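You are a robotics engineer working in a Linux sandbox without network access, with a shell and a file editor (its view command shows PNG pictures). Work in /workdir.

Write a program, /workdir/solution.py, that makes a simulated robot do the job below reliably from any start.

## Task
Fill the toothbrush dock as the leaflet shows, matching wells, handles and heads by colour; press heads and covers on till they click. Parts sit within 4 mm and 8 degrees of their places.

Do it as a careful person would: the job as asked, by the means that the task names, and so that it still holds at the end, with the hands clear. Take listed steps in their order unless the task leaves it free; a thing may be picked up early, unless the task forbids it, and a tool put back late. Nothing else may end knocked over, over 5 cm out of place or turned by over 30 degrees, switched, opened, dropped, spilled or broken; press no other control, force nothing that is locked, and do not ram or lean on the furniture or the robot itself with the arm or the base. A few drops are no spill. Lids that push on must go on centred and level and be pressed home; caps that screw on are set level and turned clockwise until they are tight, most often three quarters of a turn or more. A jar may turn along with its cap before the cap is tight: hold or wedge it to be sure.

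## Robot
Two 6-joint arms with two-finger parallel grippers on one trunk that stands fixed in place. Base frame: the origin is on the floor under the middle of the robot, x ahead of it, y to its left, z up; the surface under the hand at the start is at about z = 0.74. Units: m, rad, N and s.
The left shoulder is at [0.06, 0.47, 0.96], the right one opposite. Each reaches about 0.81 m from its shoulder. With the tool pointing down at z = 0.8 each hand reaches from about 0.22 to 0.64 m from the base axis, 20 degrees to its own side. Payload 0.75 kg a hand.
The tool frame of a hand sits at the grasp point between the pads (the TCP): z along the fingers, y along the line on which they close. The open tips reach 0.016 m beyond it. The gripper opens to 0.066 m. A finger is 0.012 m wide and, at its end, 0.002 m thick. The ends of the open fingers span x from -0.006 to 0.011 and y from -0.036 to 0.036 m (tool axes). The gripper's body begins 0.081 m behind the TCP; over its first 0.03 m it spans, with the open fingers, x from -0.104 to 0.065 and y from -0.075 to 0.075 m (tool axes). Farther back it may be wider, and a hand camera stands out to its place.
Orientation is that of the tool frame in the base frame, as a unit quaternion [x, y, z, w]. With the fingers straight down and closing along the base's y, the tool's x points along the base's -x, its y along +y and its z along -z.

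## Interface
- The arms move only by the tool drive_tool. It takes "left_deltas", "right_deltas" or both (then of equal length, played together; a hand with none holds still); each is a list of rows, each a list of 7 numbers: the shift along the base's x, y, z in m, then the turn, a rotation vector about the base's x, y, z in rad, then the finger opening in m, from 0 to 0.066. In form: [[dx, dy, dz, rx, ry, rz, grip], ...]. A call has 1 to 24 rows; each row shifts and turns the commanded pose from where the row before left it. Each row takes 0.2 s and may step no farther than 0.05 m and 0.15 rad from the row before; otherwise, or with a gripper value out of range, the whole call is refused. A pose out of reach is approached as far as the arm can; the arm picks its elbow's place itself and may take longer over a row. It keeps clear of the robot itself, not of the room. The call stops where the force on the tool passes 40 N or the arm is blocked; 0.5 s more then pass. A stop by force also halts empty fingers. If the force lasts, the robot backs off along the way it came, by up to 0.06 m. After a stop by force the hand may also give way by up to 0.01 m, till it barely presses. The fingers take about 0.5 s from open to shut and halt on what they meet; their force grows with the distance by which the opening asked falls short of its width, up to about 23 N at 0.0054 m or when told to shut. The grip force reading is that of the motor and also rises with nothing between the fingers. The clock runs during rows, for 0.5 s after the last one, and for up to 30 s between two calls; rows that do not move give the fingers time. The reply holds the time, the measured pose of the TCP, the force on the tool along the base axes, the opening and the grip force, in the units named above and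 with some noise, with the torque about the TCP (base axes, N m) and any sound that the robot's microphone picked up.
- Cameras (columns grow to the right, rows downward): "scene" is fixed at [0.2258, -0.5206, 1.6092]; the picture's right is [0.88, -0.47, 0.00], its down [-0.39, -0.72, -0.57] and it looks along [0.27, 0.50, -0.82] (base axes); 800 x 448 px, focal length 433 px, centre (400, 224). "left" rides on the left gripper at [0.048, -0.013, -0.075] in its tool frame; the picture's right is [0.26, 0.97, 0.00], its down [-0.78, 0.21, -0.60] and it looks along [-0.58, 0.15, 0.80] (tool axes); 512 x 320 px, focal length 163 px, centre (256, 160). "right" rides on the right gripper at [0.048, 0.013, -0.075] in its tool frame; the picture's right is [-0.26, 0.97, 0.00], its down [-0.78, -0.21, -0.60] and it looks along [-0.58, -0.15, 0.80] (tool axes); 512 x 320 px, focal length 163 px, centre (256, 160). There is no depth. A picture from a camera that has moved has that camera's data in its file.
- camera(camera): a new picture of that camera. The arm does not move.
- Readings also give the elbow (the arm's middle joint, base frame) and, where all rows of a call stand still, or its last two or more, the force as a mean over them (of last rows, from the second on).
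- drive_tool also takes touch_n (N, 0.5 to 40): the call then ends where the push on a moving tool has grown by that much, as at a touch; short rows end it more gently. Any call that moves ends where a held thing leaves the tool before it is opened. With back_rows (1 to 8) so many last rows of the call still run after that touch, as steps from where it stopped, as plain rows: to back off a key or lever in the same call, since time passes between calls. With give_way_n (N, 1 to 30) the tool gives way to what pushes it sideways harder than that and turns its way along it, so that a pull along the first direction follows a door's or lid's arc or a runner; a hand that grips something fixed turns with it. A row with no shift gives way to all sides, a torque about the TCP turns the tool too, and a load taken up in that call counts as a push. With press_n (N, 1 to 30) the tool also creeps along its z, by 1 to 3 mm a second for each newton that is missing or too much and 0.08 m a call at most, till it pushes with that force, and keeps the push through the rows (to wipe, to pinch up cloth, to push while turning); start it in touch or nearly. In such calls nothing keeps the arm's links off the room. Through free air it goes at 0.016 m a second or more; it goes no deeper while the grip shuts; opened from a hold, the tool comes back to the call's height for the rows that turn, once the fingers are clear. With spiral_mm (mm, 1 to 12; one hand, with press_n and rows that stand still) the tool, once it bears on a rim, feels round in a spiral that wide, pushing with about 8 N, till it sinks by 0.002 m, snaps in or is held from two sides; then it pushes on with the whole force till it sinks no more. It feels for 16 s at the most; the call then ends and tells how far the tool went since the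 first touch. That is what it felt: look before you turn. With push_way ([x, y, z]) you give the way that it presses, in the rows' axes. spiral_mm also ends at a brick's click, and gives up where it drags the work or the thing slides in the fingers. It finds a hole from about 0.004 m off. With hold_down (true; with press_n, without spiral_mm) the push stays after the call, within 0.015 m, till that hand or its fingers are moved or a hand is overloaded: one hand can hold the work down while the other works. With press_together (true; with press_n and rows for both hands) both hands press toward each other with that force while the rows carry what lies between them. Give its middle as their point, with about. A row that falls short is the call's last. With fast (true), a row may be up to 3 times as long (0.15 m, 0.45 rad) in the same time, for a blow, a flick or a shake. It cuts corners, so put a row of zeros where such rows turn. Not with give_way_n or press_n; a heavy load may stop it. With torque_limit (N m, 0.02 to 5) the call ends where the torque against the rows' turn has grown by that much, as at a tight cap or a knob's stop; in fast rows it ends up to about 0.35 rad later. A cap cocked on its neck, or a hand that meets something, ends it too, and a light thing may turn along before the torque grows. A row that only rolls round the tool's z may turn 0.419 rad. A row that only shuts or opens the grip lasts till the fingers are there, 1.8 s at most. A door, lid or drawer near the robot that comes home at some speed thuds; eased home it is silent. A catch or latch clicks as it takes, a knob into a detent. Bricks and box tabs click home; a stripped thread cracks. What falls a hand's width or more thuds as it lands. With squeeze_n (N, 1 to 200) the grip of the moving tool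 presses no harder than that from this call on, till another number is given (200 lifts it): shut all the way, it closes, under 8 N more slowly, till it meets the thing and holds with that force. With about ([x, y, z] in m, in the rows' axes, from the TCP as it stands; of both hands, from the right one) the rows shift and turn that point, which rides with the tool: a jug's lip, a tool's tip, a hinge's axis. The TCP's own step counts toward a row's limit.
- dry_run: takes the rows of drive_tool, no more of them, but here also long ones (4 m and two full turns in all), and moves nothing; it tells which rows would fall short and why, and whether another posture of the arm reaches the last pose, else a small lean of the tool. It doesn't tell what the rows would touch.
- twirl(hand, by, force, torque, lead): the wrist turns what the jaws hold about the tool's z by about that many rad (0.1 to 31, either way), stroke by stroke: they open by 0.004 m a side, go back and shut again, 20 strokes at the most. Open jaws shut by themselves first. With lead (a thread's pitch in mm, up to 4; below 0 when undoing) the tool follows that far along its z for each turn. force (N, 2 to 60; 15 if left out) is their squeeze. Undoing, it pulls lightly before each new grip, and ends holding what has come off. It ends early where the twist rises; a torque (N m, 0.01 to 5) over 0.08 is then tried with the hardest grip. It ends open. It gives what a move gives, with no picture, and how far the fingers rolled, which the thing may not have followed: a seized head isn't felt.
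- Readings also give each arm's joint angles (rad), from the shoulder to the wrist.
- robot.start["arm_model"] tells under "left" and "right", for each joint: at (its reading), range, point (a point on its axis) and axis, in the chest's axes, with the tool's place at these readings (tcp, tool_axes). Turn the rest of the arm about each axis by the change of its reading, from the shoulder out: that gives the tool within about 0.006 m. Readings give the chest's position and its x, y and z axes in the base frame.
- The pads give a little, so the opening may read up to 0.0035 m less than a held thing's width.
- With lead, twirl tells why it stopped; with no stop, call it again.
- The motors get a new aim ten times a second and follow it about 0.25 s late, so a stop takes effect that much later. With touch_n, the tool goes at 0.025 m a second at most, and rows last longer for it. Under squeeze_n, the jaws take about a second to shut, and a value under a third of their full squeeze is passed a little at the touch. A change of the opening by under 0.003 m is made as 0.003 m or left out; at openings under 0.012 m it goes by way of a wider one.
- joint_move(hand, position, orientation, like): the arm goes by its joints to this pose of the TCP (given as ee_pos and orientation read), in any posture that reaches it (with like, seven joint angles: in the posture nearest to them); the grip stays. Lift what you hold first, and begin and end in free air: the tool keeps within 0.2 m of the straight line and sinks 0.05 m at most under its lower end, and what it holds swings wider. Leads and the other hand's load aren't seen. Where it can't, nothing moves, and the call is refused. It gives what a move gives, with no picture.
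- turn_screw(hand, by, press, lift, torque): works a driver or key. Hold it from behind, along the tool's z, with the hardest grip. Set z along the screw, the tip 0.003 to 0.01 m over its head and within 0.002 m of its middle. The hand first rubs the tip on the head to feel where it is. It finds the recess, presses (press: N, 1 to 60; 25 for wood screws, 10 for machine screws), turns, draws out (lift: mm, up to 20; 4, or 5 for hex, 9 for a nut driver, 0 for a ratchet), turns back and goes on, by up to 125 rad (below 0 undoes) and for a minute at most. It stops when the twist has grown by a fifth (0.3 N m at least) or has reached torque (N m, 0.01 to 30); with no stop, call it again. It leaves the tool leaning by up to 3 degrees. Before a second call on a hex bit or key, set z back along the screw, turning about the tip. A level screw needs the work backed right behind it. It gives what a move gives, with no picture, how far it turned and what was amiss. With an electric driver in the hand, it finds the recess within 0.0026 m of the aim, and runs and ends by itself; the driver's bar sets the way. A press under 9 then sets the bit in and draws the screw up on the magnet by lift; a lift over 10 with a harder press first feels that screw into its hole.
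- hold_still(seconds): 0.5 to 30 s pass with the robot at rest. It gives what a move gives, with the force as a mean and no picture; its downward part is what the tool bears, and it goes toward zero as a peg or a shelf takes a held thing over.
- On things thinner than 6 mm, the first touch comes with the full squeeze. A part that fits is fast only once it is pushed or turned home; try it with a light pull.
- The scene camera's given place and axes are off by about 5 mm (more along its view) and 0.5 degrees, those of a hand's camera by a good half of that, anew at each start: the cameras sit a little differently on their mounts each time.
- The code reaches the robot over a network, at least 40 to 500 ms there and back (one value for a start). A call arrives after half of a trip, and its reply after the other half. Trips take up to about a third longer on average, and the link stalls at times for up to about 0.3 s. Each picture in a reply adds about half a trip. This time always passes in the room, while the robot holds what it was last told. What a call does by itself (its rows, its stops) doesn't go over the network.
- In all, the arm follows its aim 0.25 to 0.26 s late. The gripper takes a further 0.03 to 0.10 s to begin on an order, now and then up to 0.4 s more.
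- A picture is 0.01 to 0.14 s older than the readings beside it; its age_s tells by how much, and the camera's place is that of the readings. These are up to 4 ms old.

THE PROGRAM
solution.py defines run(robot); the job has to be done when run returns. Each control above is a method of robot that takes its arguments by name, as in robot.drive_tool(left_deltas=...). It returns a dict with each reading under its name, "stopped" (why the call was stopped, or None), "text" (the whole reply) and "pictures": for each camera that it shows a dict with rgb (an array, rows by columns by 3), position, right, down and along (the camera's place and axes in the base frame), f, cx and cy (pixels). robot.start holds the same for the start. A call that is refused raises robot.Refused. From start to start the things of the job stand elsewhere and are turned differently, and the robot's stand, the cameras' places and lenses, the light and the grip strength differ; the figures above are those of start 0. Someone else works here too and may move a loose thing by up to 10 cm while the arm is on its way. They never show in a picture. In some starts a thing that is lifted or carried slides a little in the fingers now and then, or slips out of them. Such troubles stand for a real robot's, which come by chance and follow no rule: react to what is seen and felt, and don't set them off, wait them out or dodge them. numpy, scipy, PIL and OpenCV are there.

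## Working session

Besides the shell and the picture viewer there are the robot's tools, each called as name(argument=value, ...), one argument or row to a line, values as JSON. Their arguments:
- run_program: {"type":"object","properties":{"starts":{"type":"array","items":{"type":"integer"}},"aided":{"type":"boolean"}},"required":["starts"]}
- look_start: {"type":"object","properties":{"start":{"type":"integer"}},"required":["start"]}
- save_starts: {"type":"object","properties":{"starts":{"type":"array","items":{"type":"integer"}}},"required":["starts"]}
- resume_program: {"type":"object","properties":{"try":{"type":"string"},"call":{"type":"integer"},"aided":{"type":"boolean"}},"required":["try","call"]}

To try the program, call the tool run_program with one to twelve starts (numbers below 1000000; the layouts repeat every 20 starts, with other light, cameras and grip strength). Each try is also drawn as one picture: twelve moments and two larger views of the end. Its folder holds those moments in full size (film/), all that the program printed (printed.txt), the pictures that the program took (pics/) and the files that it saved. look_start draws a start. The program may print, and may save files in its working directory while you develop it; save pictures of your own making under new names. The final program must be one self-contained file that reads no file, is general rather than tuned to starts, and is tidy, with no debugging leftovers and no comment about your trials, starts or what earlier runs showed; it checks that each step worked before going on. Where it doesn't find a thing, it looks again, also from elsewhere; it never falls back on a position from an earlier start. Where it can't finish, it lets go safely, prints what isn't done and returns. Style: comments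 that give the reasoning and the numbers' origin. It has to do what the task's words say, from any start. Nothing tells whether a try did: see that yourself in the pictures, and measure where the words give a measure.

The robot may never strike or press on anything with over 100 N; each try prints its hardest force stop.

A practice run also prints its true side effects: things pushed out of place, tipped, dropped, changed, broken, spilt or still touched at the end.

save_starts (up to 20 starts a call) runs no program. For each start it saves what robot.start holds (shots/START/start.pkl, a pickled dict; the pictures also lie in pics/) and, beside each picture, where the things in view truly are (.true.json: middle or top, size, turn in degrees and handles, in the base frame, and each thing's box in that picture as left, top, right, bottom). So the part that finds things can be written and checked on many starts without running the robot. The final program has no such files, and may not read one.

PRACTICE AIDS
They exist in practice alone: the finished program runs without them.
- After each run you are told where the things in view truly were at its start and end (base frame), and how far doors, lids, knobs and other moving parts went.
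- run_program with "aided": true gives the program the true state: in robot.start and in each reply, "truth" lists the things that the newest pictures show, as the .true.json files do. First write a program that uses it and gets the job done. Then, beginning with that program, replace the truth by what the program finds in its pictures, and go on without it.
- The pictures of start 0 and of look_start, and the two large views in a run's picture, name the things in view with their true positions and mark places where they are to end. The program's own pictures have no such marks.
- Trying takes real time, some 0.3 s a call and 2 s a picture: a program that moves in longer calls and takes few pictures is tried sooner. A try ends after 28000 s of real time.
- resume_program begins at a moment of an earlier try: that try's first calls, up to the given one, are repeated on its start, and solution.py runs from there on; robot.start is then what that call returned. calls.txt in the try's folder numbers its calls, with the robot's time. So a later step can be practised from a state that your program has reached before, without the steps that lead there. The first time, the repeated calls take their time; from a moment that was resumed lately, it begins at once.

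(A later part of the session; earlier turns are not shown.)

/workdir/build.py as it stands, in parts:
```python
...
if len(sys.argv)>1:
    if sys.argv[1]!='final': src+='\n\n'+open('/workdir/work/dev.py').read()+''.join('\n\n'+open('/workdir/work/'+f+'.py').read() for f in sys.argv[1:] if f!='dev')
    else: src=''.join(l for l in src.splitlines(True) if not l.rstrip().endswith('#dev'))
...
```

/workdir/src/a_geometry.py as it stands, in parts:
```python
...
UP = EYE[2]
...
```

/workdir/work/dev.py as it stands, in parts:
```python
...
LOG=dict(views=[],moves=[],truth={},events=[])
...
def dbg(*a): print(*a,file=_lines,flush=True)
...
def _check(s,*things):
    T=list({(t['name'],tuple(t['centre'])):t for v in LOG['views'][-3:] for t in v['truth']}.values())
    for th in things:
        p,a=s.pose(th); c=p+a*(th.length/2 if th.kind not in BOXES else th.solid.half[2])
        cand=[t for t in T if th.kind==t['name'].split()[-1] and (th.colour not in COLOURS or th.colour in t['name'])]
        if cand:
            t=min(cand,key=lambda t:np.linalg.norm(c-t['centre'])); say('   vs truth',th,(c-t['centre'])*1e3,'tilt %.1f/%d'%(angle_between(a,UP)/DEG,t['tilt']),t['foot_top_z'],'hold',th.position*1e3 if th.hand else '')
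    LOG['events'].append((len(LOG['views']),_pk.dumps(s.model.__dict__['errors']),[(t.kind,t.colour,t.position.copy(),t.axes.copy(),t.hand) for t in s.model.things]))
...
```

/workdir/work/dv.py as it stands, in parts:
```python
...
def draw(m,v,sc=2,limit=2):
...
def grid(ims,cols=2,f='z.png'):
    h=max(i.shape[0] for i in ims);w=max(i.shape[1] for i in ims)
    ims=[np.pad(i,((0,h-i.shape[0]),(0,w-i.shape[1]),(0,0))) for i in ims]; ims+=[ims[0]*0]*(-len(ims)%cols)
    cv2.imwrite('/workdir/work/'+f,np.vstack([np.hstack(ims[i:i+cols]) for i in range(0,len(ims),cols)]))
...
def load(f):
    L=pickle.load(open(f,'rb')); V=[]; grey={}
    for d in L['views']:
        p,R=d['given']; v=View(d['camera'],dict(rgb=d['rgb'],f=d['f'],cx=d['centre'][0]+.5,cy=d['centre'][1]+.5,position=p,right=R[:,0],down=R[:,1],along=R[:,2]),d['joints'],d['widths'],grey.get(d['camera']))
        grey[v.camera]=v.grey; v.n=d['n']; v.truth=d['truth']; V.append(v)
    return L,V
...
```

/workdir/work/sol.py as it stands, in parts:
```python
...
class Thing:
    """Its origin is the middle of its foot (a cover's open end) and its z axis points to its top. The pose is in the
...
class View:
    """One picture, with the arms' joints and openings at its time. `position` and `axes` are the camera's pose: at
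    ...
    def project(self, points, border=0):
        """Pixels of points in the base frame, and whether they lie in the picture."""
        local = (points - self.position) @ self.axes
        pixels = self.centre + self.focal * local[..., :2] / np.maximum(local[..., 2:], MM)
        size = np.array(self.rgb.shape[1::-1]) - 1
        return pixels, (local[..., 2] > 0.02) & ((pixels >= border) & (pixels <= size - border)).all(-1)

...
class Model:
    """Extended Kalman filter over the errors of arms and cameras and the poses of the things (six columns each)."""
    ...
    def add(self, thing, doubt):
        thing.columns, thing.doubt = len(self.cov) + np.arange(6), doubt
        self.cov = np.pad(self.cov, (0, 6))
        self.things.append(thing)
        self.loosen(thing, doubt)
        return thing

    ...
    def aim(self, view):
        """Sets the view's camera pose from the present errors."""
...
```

```bash
cd /workdir && grep -v "settle\|^    \|keys\|strength\|^board" runs/014_start7/debug.txt | cut -c1-190 | awk 'NR<=62'
```

```text
survey t 85 16 things; missing []
fit blue handle left t 85 cost 1.01 slant 40 [65.9  0.  82.8] q [ 0.7  1.   0.7  0.   0.7 -0. ]
  look blue handle [168 208] | low:
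   vs truth blue handle [ 7.1 -1.   0.8] tilt 0.2/0 [0.748, 0.887] hold 
  width 24.6
  look blue handle [135 256] dock [ 79 120] | low:
   vs truth blue handle [ 5.7 -1.6  0.5] tilt 0.6/1 [0.786, 0.926] hold [67.  -0.5 81.9]
   vs truth dock [ 5.6 -2.  -0. ] tilt 0.0/0 [0.74, 0.776] hold 
  look blue handle [130 246] dock [ 78 125] | low:
   vs truth blue handle [ 5.9 -1.3  0.2] tilt 0.2/1 [0.779, 0.918] hold [66.8 -0.6 82.1]
   vs truth dock [ 5.5 -1.9 -0. ] tilt 0.0/0 [0.74, 0.776] hold 
  stage 19 [-0.4  0.9 15.2] [ 7.1 -5.6 -1.6]
  stage 2 [0.6 1.2 1.5] [-2.4  2.7 -0.7]
  push 4 [-0.2  1.2  0.8] [ 4.5 -2.6  3.4]
  look blue handle [153 232] dock [ 76 126] | low:
   vs truth blue handle [ 5.3 -1.6  0.8] tilt 0.2/0 [0.752, 0.891] hold 
   vs truth dock [ 5.6 -2.1 -0. ] tilt 0.0/0 [0.74, 0.776] hold 
  final [0.9 0.2 0.3] tilt 0.2 clicked False
fit pink handle left t 165 cost 0.17 slant 30 [45.   0.  76.6] q [ 0.7  0.9  0.9 -0.   0.8  0.1]
  look pink handle [197 210] | low:
   vs truth pink handle [ 7.6 -0.8  1. ] tilt 0.1/0 [0.748, 0.887] hold 
  width 25.5
  look pink handle [122 234] dock [132 190] | low:
   vs truth pink handle [ 5.7 -1.5  0.7] tilt 0.4/0 [0.789, 0.929] hold [45.  -0.4 75.4]
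   vs truth dock [ 5.5 -2.  -0. ] tilt 0.0/0 [0.74, 0.776] hold 
  look pink handle [118 235] dock [135 205] | low:
   vs truth pink handle [ 5.1 -1.1  0.7] tilt 0.4/0 [0.78, 0.919] hold [45.4 -0.5 75.1]
   vs truth dock [ 5.5 -2.  -0. ] tilt 0.0/0 [0.74, 0.776] hold 
  stage 19 [ 0.9 -1.  20.5] [-1.3  1.3 -1.3]
  stage 2 [-0.3  0.4  1.6] [-2.5  3.1 -1. ]
  push 4 [-0.6  0.3  1.7] [-1.1  2.5  0.4]
  look pink handle [137 218] dock [166 224] | low:
   vs truth pink handle [ 4.9 -1.9  0.9] tilt 0.4/0 [0.752, 0.891] hold 
   vs truth dock [ 5.6 -1.9 -0. ] tilt 0.0/0 [0.74, 0.776] hold 
  final [-1.1 -0.1  0.4] tilt 0.4 clicked False
fit green handle left t 217 cost 0.07 slant 20 [31.6  0.  82.9] q [ 0.7  0.8  1.1 -0.   0.9  0. ]
  look green handle [216 268] | low:
   vs truth green handle [ 6.4 -1.4  1. ] tilt 0.1/0 [0.748, 0.887] hold 
  width 25.5
  look green handle [114 215] dock [183 260] | low: yellow head [ 0 25]
   vs truth green handle [ 6.2 -1.9  0.4] tilt 0.1/0 [0.786, 0.926] hold [30.8 -0.1 83.4]
   vs truth dock [ 5.7 -1.8 -0. ] tilt 0.0/0 [0.74, 0.776] hold 
  look green handle [111 221] dock [183 273] | low: yellow head [ 0 28]
   vs truth green handle [ 5.8 -2.1  0.1] tilt 0.1/0 [0.78, 0.919] hold [30.6 -0.2 83.4]
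   vs truth dock [ 5.7 -1.9 -0. ] tilt 0.0/0 [0.74, 0.776] hold 
  stage 19 [ 0.2 -0.1 18.1] [ 2.3 -2.7 -1.9]
  stage 2 [-0.4  0.2  2.5] [-1.9  1.8 -1.8]
  push 4 [-0.8  0.7  2.1] [-2.4  2.9  0.2]
  look green handle [132 195] dock [207 317] | low: yellow head [ 0 31]
   vs truth green handle [ 6.  -1.7  0. ] tilt 0.7/0 [0.752, 0.891] hold 
   vs truth dock [ 5.7 -1.9 -0. ] tilt 0.0/0 [0.74, 0.776] hold 
  final [ 1.9  0.9 -0.5] tilt 0.7 clicked False
fit yellow handle left t 270 cost 0.06 slant 20 [31.6  0.  82.9] q [ 0.7  0.6  1.4 -0.   0.8 -0. ]
  look yellow handle [278 306] | low: yellow head [ 0 20]
   vs truth yellow handle [ 6.6 -1.1  0.9] tilt 0.2/0 [0.748, 0.887] hold 
  width 25.2
  look yellow handle [173 232] dock [147 206] | low: blue handle [ 0 50]
   vs truth yellow handle [ 5.7 -1.5  0.5] tilt 1.0/1 [0.787, 0.926] hold [31.  -1.1 83.7]
   vs truth dock [ 5.5 -2.  -0. ] tilt 0.0/0 [0.74, 0.776] hold 
  look yellow handle [179 242] dock [143 211] | low: blue handle [ 0 51] cover [ 0 32]
   vs truth yellow handle [ 5.6 -1.5  0.1] tilt 0.3/1 [0.78, 0.919] hold [31.  -1.2 84. ]
   vs truth dock [ 5.5 -1.9 -0. ] tilt 0.0/0 [0.74, 0.776] hold 
```

```bash
cd /workdir && grep -n "TROUBLE\|^fit\|^aside\|final\|^survey\|gone\|wide" runs/014_start7/debug.txt | cut -c1-150 | tail -n +14
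```

```text
212:fit green head right t 438 cost 0.60 slant 50 [18.1  0.  20.7] q [ 0.9  0.9  0.9 -0.2  0.5  0.3]
238:  final [-1.2 -1.   1.2] tilt 1.5 clicked True
239:fit yellow head right t 497 cost 0.71 slant 60 [20.  0. 18.] q [ 1.   1.   0.9 -0.9  0.4  1. ]
262:  final [-0.  -0.1  0.2] tilt 0.5 clicked True
263:fit cover right t 544 cost 1.10 slant 90 [61.5  0.   8.5] q [ 0.8  0.9  1.4 -0.1 -0.6  0.1]
304:  final [-0.5 -0.1 -0.2] tilt 1.1 clicked True
305:fit cover right t 642 cost 1.28 slant 90 [61.5  0.   8.5] q [ 0.9  0.9  1.3  0.  -0.6 -0. ]
311:  wide green handle [ 0 19]
313:TROUBLE the green handle is not where it was
315:survey t 767 16 things; missing []
316:fit cover right t 767 cost 0.38 slant 89 [62.7  0.4  8.3] q [ 1.   0.9  1.2  0.4 -0.5 -0.3]
340:  final [-0.1 -0.9  0.1] tilt 0.6 clicked True
341:fit cover right t 818 cost 1.72 slant 80 [60.6  0.  18.6] q [ 1.   0.9  1.2  1.1 -0.5 -0.9]
348:  wide green handle [ 5 40]
350:TROUBLE the green handle is not where it was
352:survey t 953 16 things; missing []
353:fit cover right t 953 cost 0.42 slant 84 [61.8 -0.1 17. ] q [ 1.   0.9  1.2  0.9 -0.6 -0.7]
355:  wide green handle [ 0 31]
357:TROUBLE the green handle is not where it was
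359:survey t 1055 16 things; missing []
360:fit cover right t 1055 cost 0.22 slant 85 [64.5 -0.1 16.9] q [ 0.8  0.8  1.3  0.7 -0.6 -0.5]
362:  wide blue handle [ 1 25]
364:TROUBLE the blue handle is not where it was
366:survey t 1161 16 things; missing []
367:fit cover right t 1161 cost 0.33 slant 81 [65.5  0.1 20.1] q [ 0.9  0.8  1.3  1.  -0.6 -0.8]
369:  wide blue handle [10 29]
429:TROUBLE the cover does not go in
431:survey t 1332 16 things; missing []
432:fit cover right t 1332 cost 0.40 slant 75 [64.7 -0.2 25.9] q [ 0.6  0.8  1.2 -1.4 -0.5  1.2]
434:  wide blue handle [ 1 21]
437:TROUBLE the blue handle is not where it was
439:survey t 1445 16 things; missing []
440:aside cover right t 1445 cost 0.24 slant 75 [64.3 -0.1 26.2] q [-0.4  0.7  2.3 -1.5 -1.3  0.2] [ 420. -420.  740.] [0. 0. 1.]
445:fit pump left t 1481 cost 1.53 slant 90 [81.5  0.   8.5] q [ 0.3  0.8  2.1 -0.8 -1.4  0.2]
459:  wide pump [ 31 118]
462:TROUBLE the pump is not where it was
464:survey t 1623 16 things; missing []
465:fit pump left t 1623 cost 0.11 slant 91 [81.7 -0.1  6.1] q [ 0.3  0.8  2.1 -0.9 -1.4  0.2]
467:  wide pump [ 31 115]
470:TROUBLE the pump is not where it was
472:survey t 1732 16 things; missing []
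473:fit pump left t 1732 cost 0.01 slant 85 [82.4 -0.3 14.1] q [ 0.5  0.7  2.3 -0.4 -1.3  0.1]
526:TROUBLE the pump does not go in
528:survey t 1878 16 things; missing []
529:fit pump left t 1878 cost 0.01 slant 81 [83.  -0.4 19.1] q [ 0.5  0.7  2.3 -0.2 -1.2  0.1]
571:  final [-1.8  0.4  0. ] tilt 0.4 clicked False
```

```bash
cd /workdir && sed -n 1,19p work/dv.py; sed -n '305,313p;367,429p' runs/014_start7/debug.txt | grep -v settle | cut -c1-170
```

```text
"""offline helpers"""
from sol import *
import pickle,sys,time
np.set_printoptions(precision=2,suppress=True,linewidth=200)
def q6(r,h): return np.delete(np.array(r[h+'_joint angles']),2)
def mkview(c,r,p): return View(c,p,{h:q6(r,h) for h in SIDE},{h:r[h+'_width'] for h in SIDE})
def draw(m,v,sc=2,limit=2):
    im=cv2.resize(np.ascontiguousarray(v.rgb[:,:,::-1]),None,fx=sc,fy=sc,interpolation=cv2.INTER_CUBIC)
    e=m.measure(v,m.cov*0,limit,None)
    if e is None: return im
    px=m.linearise(v,e)[0]
    for p,f,o,b,l in zip(px,e.found,e.offset,e.blocked,e.looks):
        c=(0,255,0) if f and abs(o)<.5 else (0,255,255) if f and abs(o)<1 else (255,0,255) if f else (128,128,128) if b or l=='white' else (0,0,255)
        cv2.circle(im,tuple(((p+.5)*sc-.5).round().astype(int).tolist()),1,c,-1)
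    return im
def grid(ims,cols=2,f='z.png'):
    h=max(i.shape[0] for i in ims);w=max(i.shape[1] for i in ims)
    ims=[np.pad(i,((0,h-i.shape[0]),(0,w-i.shape[1]),(0,0))) for i in ims]; ims+=[ims[0]*0]*(-len(ims)%cols)
    cv2.imwrite('/workdir/work/'+f,np.vstack([np.hstack(ims[i:i+cols]) for i in range(0,len(ims),cols)]))
fit cover right t 642 cost 1.28 slant 90 [61.5  0.   8.5] q [ 0.9  0.9  1.3  0.  -0.6 -0. ]
  look cover [ 81 103] | low: dock [ 2 55] blue handle [ 6 42] pink handle [ 8 38] green handle [ 2 28] yellow handle [ 0 31] blue head [ 0 23] yellow head [ 0 44]
   vs truth cover [ 4.2 -1.8 -0.9] tilt 89.6/90 [0.737, 0.769] hold 
  width 23.8
  look cover [119 176] green handle [ 0 19] | low: dock [ 5 42] blue handle [ 0 16] green handle [ 0 19] yellow handle [ 0 31]
  wide green handle [ 0 19]
   vs truth cover [ 4.7 -2.6 -1.4] tilt 0.8/1 [0.955, 1.04] hold [62.8  0.6  7.6]
TROUBLE the green handle is not where it was
fit cover right t 1161 cost 0.33 slant 81 [65.5  0.1 20.1] q [ 0.9  0.8  1.3  1.  -0.6 -0.8]
  look cover [118 176] blue handle [ 2 29] | low: dock [13 61] blue handle [ 2 29] pink handle [ 6 30] yellow handle [ 0 62]
  wide blue handle [10 29]
   vs truth cover [ 4.7 -2.4 -1.2] tilt 2.3/4 [0.954, 1.04] hold [65.1  0.  23.8]
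   vs truth blue handle [ 2.5 -4.7  1.3] tilt 7.6/0 [0.752, 0.891] hold 
  look cover [140 193] blue handle [ 9 30] | low: dock [10 58] blue handle [ 9 30] pink handle [ 6 30] yellow handle [ 0 62]
   vs truth cover [ 5.1 -2.8 -1.1] tilt 6.6/6 [0.946, 1.033] hold [64.8 -0.1 24.2]
   vs truth blue handle [ 2.7 -4.6  1.3] tilt 8.6/0 [0.752, 0.891] hold 
  stage 72 [ 8.5  9.  75.2] [2.8 4.7 1.3]
  stage 85 [ 7.9  9.7 81.3] [-0.9 -1.5  0. ]
  look cover [138 180] blue handle [ 9 27] | low: dock [10 57] blue handle [ 9 27] pink handle [ 6 29] yellow handle [ 0 62] green head [ 0 16]
   vs truth cover [ 4.5 -2.9 -1.4] tilt 8.9/8 [0.944, 1.031] hold [64.9 -0.3 24.2]
   vs truth blue handle [ 2.7 -4.9  1.5] tilt 8.7/0 [0.752, 0.891] hold 
  look cover [126 189] blue handle [ 8 24] | low: dock [11 58] blue handle [ 8 24] pink handle [ 6 30] yellow handle [ 0 62]
   vs truth cover [ 4.7 -2.4  0. ] tilt 7.4/7 [0.943, 1.03] hold [64.6 -0.2 24.8]
   vs truth blue handle [ 2.8 -4.8  1.5] tilt 8.7/0 [0.752, 0.891] hold 
  stage 72 [ 8.  10.  74.7] [3.8 4.  0.6]
  stage 85 [ 7.6 10.7 83.9] [-1.1  0.9 -1.2]
  look cover [139 187] blue handle [ 9 24] | low: dock [10 56] pink handle [ 6 30] yellow handle [ 0 62]
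   vs truth cover [ 4.4 -1.9 -1.7] tilt 9.4/8 [0.947, 1.035] hold [64.8 -0.3 24.7]
   vs truth blue handle [ 2.9 -4.9  1.6] tilt 8.8/0 [0.752, 0.891] hold 
  look cover [145 186] blue handle [ 8 29] | low: dock [10 58] blue handle [ 8 29] pink handle [ 6 30] yellow handle [ 0 62]
   vs truth cover [ 5.4 -2.4 -0.7] tilt 8.8/8 [0.945, 1.033] hold [64.8 -0.2 24.3]
   vs truth blue handle [ 2.8 -5.   1.6] tilt 8.8/0 [0.752, 0.891] hold 
  stage 72 [ 8.5  8.7 74.9] [ 2.5  1.9 -0.9]
  stage 85 [ 8.8  9.1 83.1] [ 0.3  0.1 -0.5]
  look cover [151 184] blue handle [ 8 28] | low: dock [10 58] blue handle [ 8 28] pink handle [ 6 29] yellow handle [ 0 62] green head [ 0 16]
   vs truth cover [ 4.7 -2.8 -0.7] tilt 8.5/8 [0.946, 1.034] hold [64.9 -0.1 24.3]
   vs truth blue handle [ 2.8 -5.1  1.6] tilt 8.8/0 [0.752, 0.891] hold 
  look cover [138 177] blue handle [ 8 24] | low: dock [10 58] blue handle [ 8 24] pink handle [ 6 29] yellow handle [ 0 62] green head [ 0 16]
   vs truth cover [ 5.5 -2.6 -1.1] tilt 9.3/8 [0.943, 1.031] hold [65.1 -0.2 24.4]
   vs truth blue handle [ 2.8 -5.   1.6] tilt 8.8/0 [0.752, 0.891] hold 
  stage 72 [ 8.   8.9 74.7] [-0.9 -1.1 -0.4]
  stage 85 [ 9.7 10.1 86.7] [4.1 3.9 0.7]
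TROUBLE the cover does not go in
```

```bash
cd /workdir/work && cat > ev.py <<'E'
"""ev.py RUN EVENT... : draws the model over the three views of an inspect; no EVENT lists them"""
from dv import *
def view_of(d,grey=None):
    p,R=d['given']; return View(d['camera'],dict(rgb=d['rgb'],f=d['f'],cx=d['centre'][0]+.5,cy=d['centre'][1]+.5,position=p,right=R[:,0],down=R[:,1],along=R[:,2]),d['joints'],d['widths'],grey)
def event(L,k):
    n,err,things=L['events'][k]; m=Model(); m.errors=pickle.loads(err)
    for kind,col,p,R,hand in things:
        t=m.add(Thing(kind,col,p,R),np.zeros(6)); t.hand=hand
    grey={}
    for d in L['views'][max(0,n-40):n-3]: grey[d['camera']]=view_of(d,grey.get(d['camera'])).grey
    return m,[view_of(d,grey.get(d['camera'])) for d in L['views'][n-3:n]]
def crop(m,v,im,sc,centre,half=(150,100)):
    c=v.project(centre[None])[0][0]; c=np.clip(c,half,np.array(v.rgb.shape[1::-1])-half).astype(int)
    return im[(c[1]-half[1])*sc:(c[1]+half[1])*sc,(c[0]-half[0])*sc:(c[0]+half[0])*sc]
if __name__=='__main__':
    L=pickle.load(open(f'../runs/{sys.argv[1]}/log.pkl','rb'))
    ims=[]
    for k in map(int,sys.argv[2:]):
        m,V=event(L,k); dock=[t for t in m.things if t.kind=='dock'][0]
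        for v in V:
            m.aim(v); im=draw(m,v,2); ims.append(crop(m,v,im,2,dock.position+.12*UP,(130,130)))
    grid(ims,3)
E
python3 - <<'E'
import re
p='/workdir/work/dev.py'; s=open(p).read()
s=s.replace("    T=list({","    dbg('   event',len(LOG['events']))\n    T=list({")
open(p,'w').write(s)
E
grep -n "  look" ../runs/014_start7/debug.txt | awk '{print NR-1": "$0}' | grep ": 309:\|: 368:" | cut -c1-60; python3 ev.py 014_start7 $(grep -n "  look" ../runs/014_start7/debug.txt | awk '{print NR-1": "$0}' | grep ": 310:\|: 309:\|: 368:" | cut -d: -f1)
```

```text
47: 368:  look cover [118 176] blue handle [ 2 29] | low: do
```

View /workdir/work/z.png

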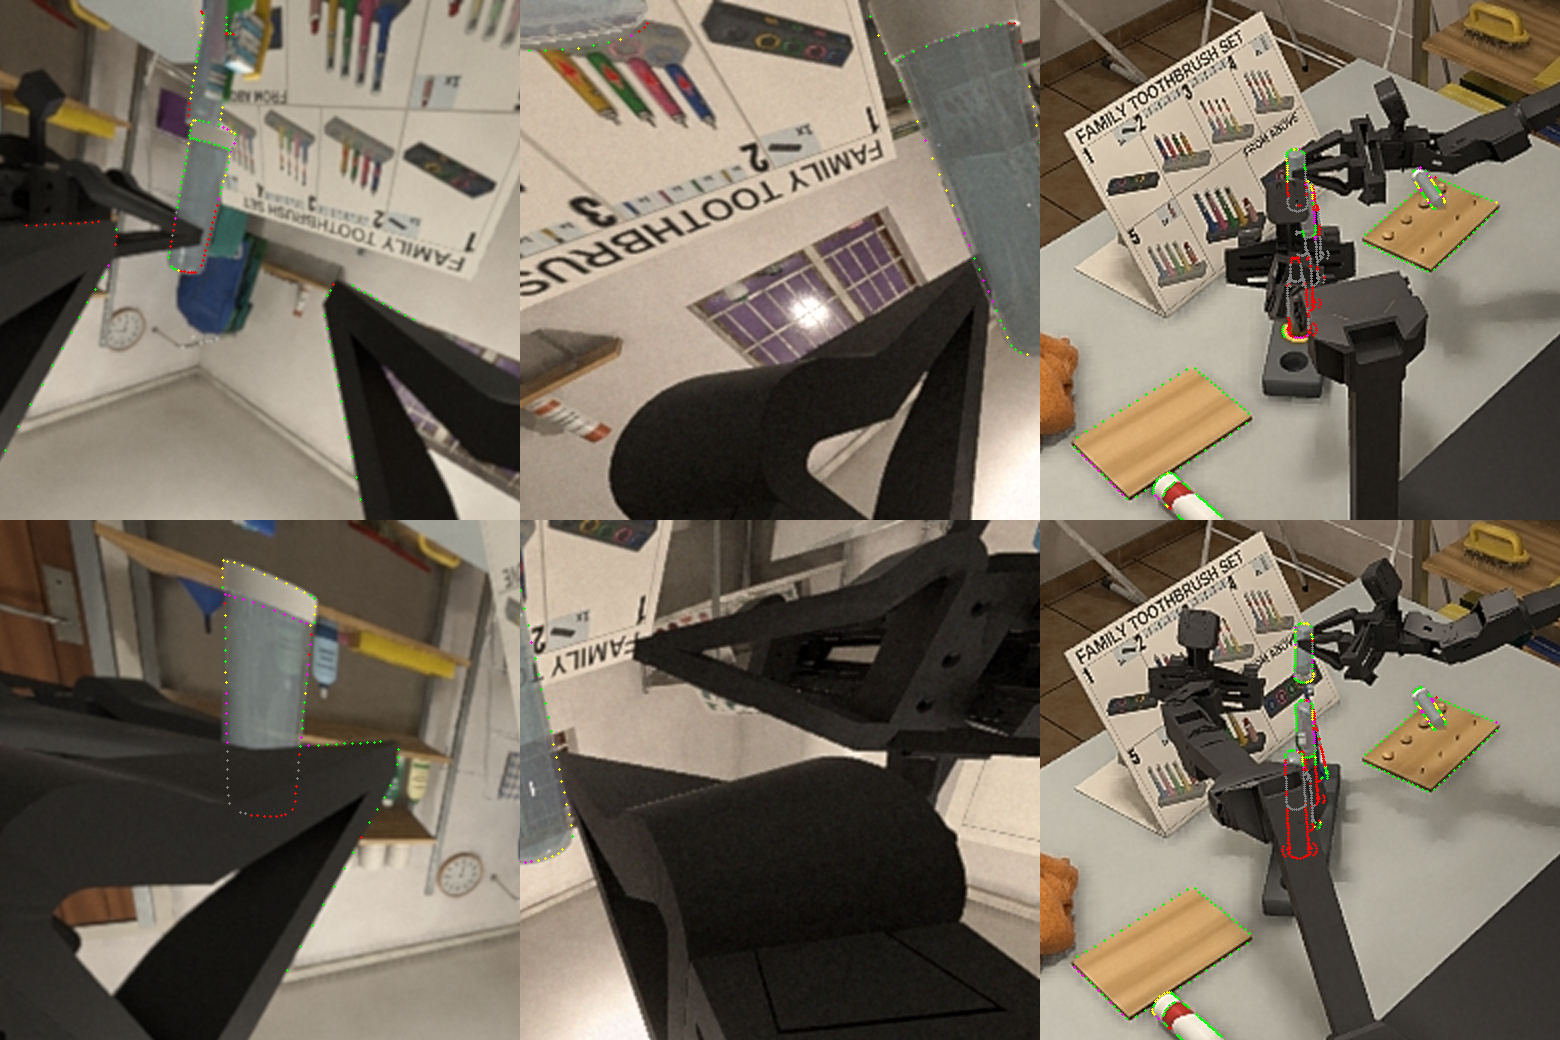

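```bash
cd /workdir/work && sed -n '445,462p;473,526p' ../runs/014_start7/debug.txt | grep -v "settle\|truth dock" | cut -c1-120 | head -40; python3 ev.py 014_start7 $(grep -n "  look" ../runs/014_start7/debug.txt | awk '{print NR-1": "$0}' | grep ": 458:\|: 474:" | cut -d: -f1)
```

```text
fit pump left t 1481 cost 1.53 slant 90 [81.5  0.   8.5] q [ 0.3  0.8  2.1 -0.8 -1.4  0.2]
  look pump [202 220] | low: dock [ 4 29] green head [ 4 24]
   vs truth pump [ 6.5 -0.7  0.1] tilt 90.1/90 [0.737, 0.777] hold 
  width 33.3
  look pump [ 35 119] dock [ 99 202] | low: pump [ 35 119] cover [12 47]
   vs truth pump [ 5.1 -1.2  0.9] tilt 0.6/0 [0.788, 0.914] hold [81.1 -0.3  7.9]
  look pump [ 24 122] dock [103 202] | low: pump [ 24 122]
  wide pump [ 31 118]
   vs truth pump [ 5.  -2.3  1.7] tilt 0.5/1 [0.78, 0.907] hold [80.6 -0.3  8.1]
TROUBLE the pump is not where it was
fit pump left t 1732 cost 0.01 slant 85 [82.4 -0.3 14.1] q [ 0.5  0.7  2.3 -0.4 -1.3  0.1]
  look pump [18 69] dock [ 93 207] | low: pump [18 69]
   vs truth pump [ 3.1  0.6 -0.4] tilt 0.9/5 [0.789, 0.919] hold [83.3 -0.  14.1]
  look pump [18 67] dock [102 220] | low: pump [18 67]
   vs truth pump [ 2.7  0.4 -0.5] tilt 1.0/4 [0.779, 0.909] hold [83.6 -0.1 13. ]
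  stage 19 [ 1.7 -0.7 22.6] [-1.2  0.1  1.2]
  stage 32 [-0.8 -0.5 31.2] [-0.7 -0.1 -1.7]
  look pump [24 82] dock [ 98 209] | low: pump [24 82]
   vs truth pump [ 3.4  1.1 -1.1] tilt 1.0/5 [0.782, 0.912] hold [84.   0.  13.7]
  look pump [29 77] dock [ 99 219] | low:
   vs truth pump [ 3.2  2.  -1. ] tilt 0.4/4 [0.781, 0.91] hold [84.1  0.2 14.1]
  stage 19 [ 1.8 -1.7 22.2] [ 0.7 -0.4  0.3]
  stage 32 [ 0.2  0.3 31. ] [ 0.6 -0.8 -3.2]
  look pump [24 70] dock [102 219] | low: pump [24 70]
   vs truth pump [ 3.1  1.8 -0.9] tilt 0.1/4 [0.783, 0.912] hold [84.4  0.3 13.8]
  look pump [26 83] dock [103 216] | low: pump [26 83]
   vs truth pump [ 3.   1.8 -1.1] tilt 0.1/4 [0.781, 0.91] hold [84.3  0.2 14. ]
  stage 19 [ 0.9 -0.4 22.1] [-1.2  1.   0.4]
  stage 32 [ 0.6  0.4 31.3] [-0.6 -0.3 -3. ]
  look pump [23 73] dock [ 99 214] | low: pump [23 73]
   vs truth pump [ 3.3  1.8 -1.2] tilt 0.5/4 [0.783, 0.912] hold [83.8  0.2 14.4]
  look pump [20 76] dock [101 218] | low: pump [20 76]
   vs truth pump [ 3.4  1.1 -1. ] tilt 0.2/4 [0.78, 0.91] hold [83.9  0.3 14.6]
  stage 19 [ 2.  -0.6 22.6] [ 0.1 -0.1 -0.9]
  stage 32 [-0.4 -0.6 31.6] [-0.2  0.1 -1.9]
TROUBLE the pump does not go in
```

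View /workdir/work/z.png

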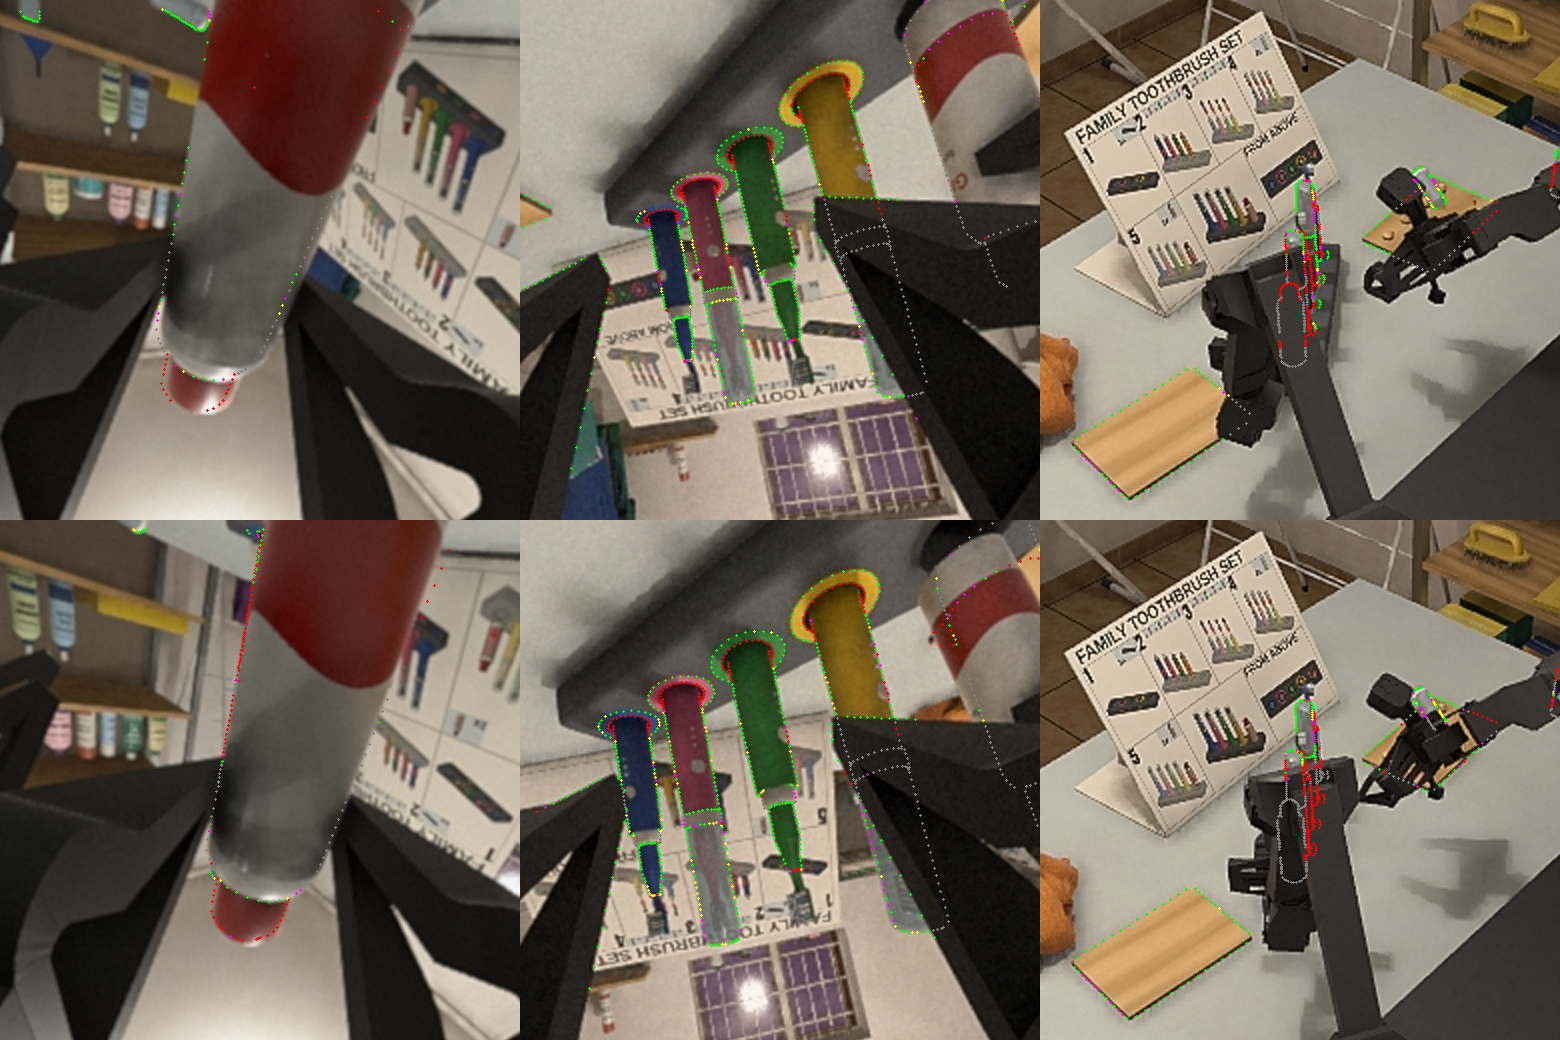

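```bash
cd /workdir && grep -B7 -A1 "TROUBLE" runs/014_start14/debug.txt | cut -c1-170; echo; grep -B13 "TROUBLE" runs/014_start2/debug.txt | cut -c1-170; echo; grep -B4 "TROUBLE" runs/014_start1/debug.txt | cut -c1-170; cat runs/014_start*/debug.txt | grep '!!' | sed 's/!! [0-9]* //' | sort | uniq -c; grep -h -A1 "heard: snap" runs/014_start*/debug.txt | grep -v "heard\|--" | awk '{print $1,$2}' | sort | uniq -c; grep -h final runs/014_start{1,2,14}/debug.txt | tr -d '[]' | awk '{d=sqrt($2*$2+$3*$3); if(d>m)m=d; if($4>h)h=$4; if($4<l)l=$4; if($6>t)t=$6} END{print m,h,l,t}'
```

```text
   vs truth yellow handle [-2.3  0.8  0.4] tilt 0.2/0 [0.752, 0.891] hold 
  final [-0.2  0.1  0.1] tilt 0.5 clicked True
fit cover right t 682 cost 2.07 slant 80 [60.6  0.  18.6] q [ 0.7  0.6  1.7 -0.5 -0.7  0.4]
  look cover [ 90 128] | low:
   vs truth cover [-2.5  1.5 -2.2] tilt 89.8/90 [0.736, 0.77] hold 
    settle [0.9 0.4 0.4]
  width 23.9
TROUBLE it found no way there; nothing moved
revise dock [ 488 1129] board [265 340] board [346 391] blue handle [362 504] pink handle [328 495] green handle [423 637] yellow handle [388 554] pump [546 599] blue hea

    settle [-1.1 -1.4 -0.6]
    settle [ 0.6 -0.5  1.2]
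  look pink head [ 75 120] pink handle [174 222] | low:
   vs truth pink head [-2.2 -4.2 -0.6] tilt 0.3/1 [0.897, 0.965] hold [13.4  0.1 24.7]
   vs truth pink handle [-1.7 -4.5  0.2] tilt 0.1/0 [0.752, 0.891] hold 
    settle [ 0.6 -0.9  1. ]
    settle [-1.5  0.1 -0.1]
    settle [ 0.3  1.1 -0.9]
    settle [1.2 0.4 0.6]
    settle [-1.1  1.1 -1.2]
    settle [ 1.7 -1.2  2.6]
    settle [-2.2  1.2 -2.3]
    settle [ 1.7 -1.   1.4]
TROUBLE the left hand does not get to its place

    settle [ 0.3 -0.3  1. ]
  look cover [109 163] yellow handle [ 0 37] | low: yellow handle [ 0 37]
  wide yellow handle [ 0 37]
   vs truth cover [ 0.9 -1.  -1.3] tilt 3.7/3 [0.949, 1.035] hold [62.1  0.1  9.1]
TROUBLE the yellow handle is not where it was
     30   heard: snap
      4 push 15
     22 push 20
2.95466 1.9 -0.8 1.7
```

```bash
cd /workdir && python3 - <<'E'
import re,glob,numpy as np
np.set_printoptions(precision=2,suppress=True)
seqs=[]
for f in glob.glob('runs/014_*/debug.txt'):
    cur=[]
    for l in open(f):
        if 'settle' in l: cur.append([float(x) for x in re.findall(r'-?\d+\.?\d*',l)])
        elif cur: seqs.append(np.array(cur)); cur=[]
print(np.bincount([len(s) for s in seqs]))
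for k in range(1,6):
    a=np.array([s[k] for s in seqs if len(s)>k]); b=np.array([s[k-1] for s in seqs if len(s)>k]); ok=np.abs(b).max(1)<4
    print(k,len(a),'rms',np.sqrt((a**2).mean(0)),'mean',a.mean(0),'slope',(a[ok]*b[ok]).sum(0)/(b[ok]**2).sum(0))
E
grep -h -B1 -A1 "heard: snap" runs/014_start*/debug.txt | grep -v "push\|heard\|^--" | head; grep -h "stage \(26\|32\|85\)" runs/014_start{1,2,14}/debug.txt | wc -l; grep -h -B2 "stage \(26\|32\|85\)" runs/014_start{1,2,14}/debug.txt | head -20
```

```text
[ 0 55 62 42 16 12  7  3  3]
1 145 rms [1.05 1.03 1.34] mean [-0.08  0.09 -0.34] slope [ 0.19  0.12 -0.  ]
2 83 rms [0.97 0.93 1.13] mean [-0.02 -0.   -0.13] slope [-0.09 -0.03  0.02]
3 41 rms [1.15 0.89 1.53] mean [ 0.17 -0.01 -0.48] slope [-0.27 -0.01  0.17]
4 25 rms [0.87 1.35 1.27] mean [-0.07  0.07 -0.15] slope [-0.32 -0.64 -0.23]
5 13 rms [0.91 1.12 1.59] mean [-0.23  0.17 -0.09] slope [-0.26 -0.36 -0.5 ]
8
  stage 19 [ 1.   0.3 20.2] [ 0.8 -0.8 -1.6]
  stage 2 [ 2.  -1.5  6.4] [ 0.9  0.1 -1.6]
  stage 32 [-1.8 -0.4 29.9] [ 1.7 -0.5 -1.8]
--
  stage 72 [-0.5 -0.6 72.5] [-1.7 -0.9 -1.1]
  stage 13 [ 2.2  0.8 16. ] [ 2.7  2.3 -1. ]
  stage 85 [ 1.1  0.3 87. ] [ 3.9  2.3 -0.9]
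--
    settle [0.5 0.1 1. ]
  stage 72 [ 0.2 -2.3 75.2] [-1.8  1.7  1. ]
  stage 85 [ 1.1 -2.1 85.8] [ 2.5 -0.6  0.4]
--
    settle [-0.4  0.6 -0.8]
  stage 72 [ 0.2  2.2 76.3] [-1.8 -2.9 -0.2]
  stage 85 [ 0.5  0.8 85. ] [ 1.8  1.6 -0.7]
--
    settle [-0.4 -0.2  0.5]
  stage 72 [-0.2  0.9 75.3] [ 0.   1.3 -0.5]
  stage 85 [-0.9  1.2 85.2] [ 1.1  1.2 -1.1]
--
```

```bash
cd /workdir; wc -l src/*.py; cat build.py
```

```text
   155 src/a_geometry.py
   152 src/b_things.py
   347 src/c_vision.py
   281 src/d_search.py
   142 src/e_motion.py
   371 src/f_planning.py
   453 src/g_job.py
     4 src/h_run.py
  1905 total
import glob,sys
src='\n\n'.join(open(f).read() for f in sorted(glob.glob('/workdir/src/[a-y]_*.py')))
open('/workdir/work/sol.py','w').write(src)
if len(sys.argv)>1:
    if sys.argv[1]!='final': src+='\n\n'+open('/workdir/work/dev.py').read()+''.join('\n\n'+open('/workdir/work/'+f+'.py').read() for f in sys.argv[1:] if f!='dev')
    else: src=''.join(l for l in src.splitlines(True) if not l.rstrip().endswith('#dev'))
    open('/workdir/solution.py','w').write(src)
```

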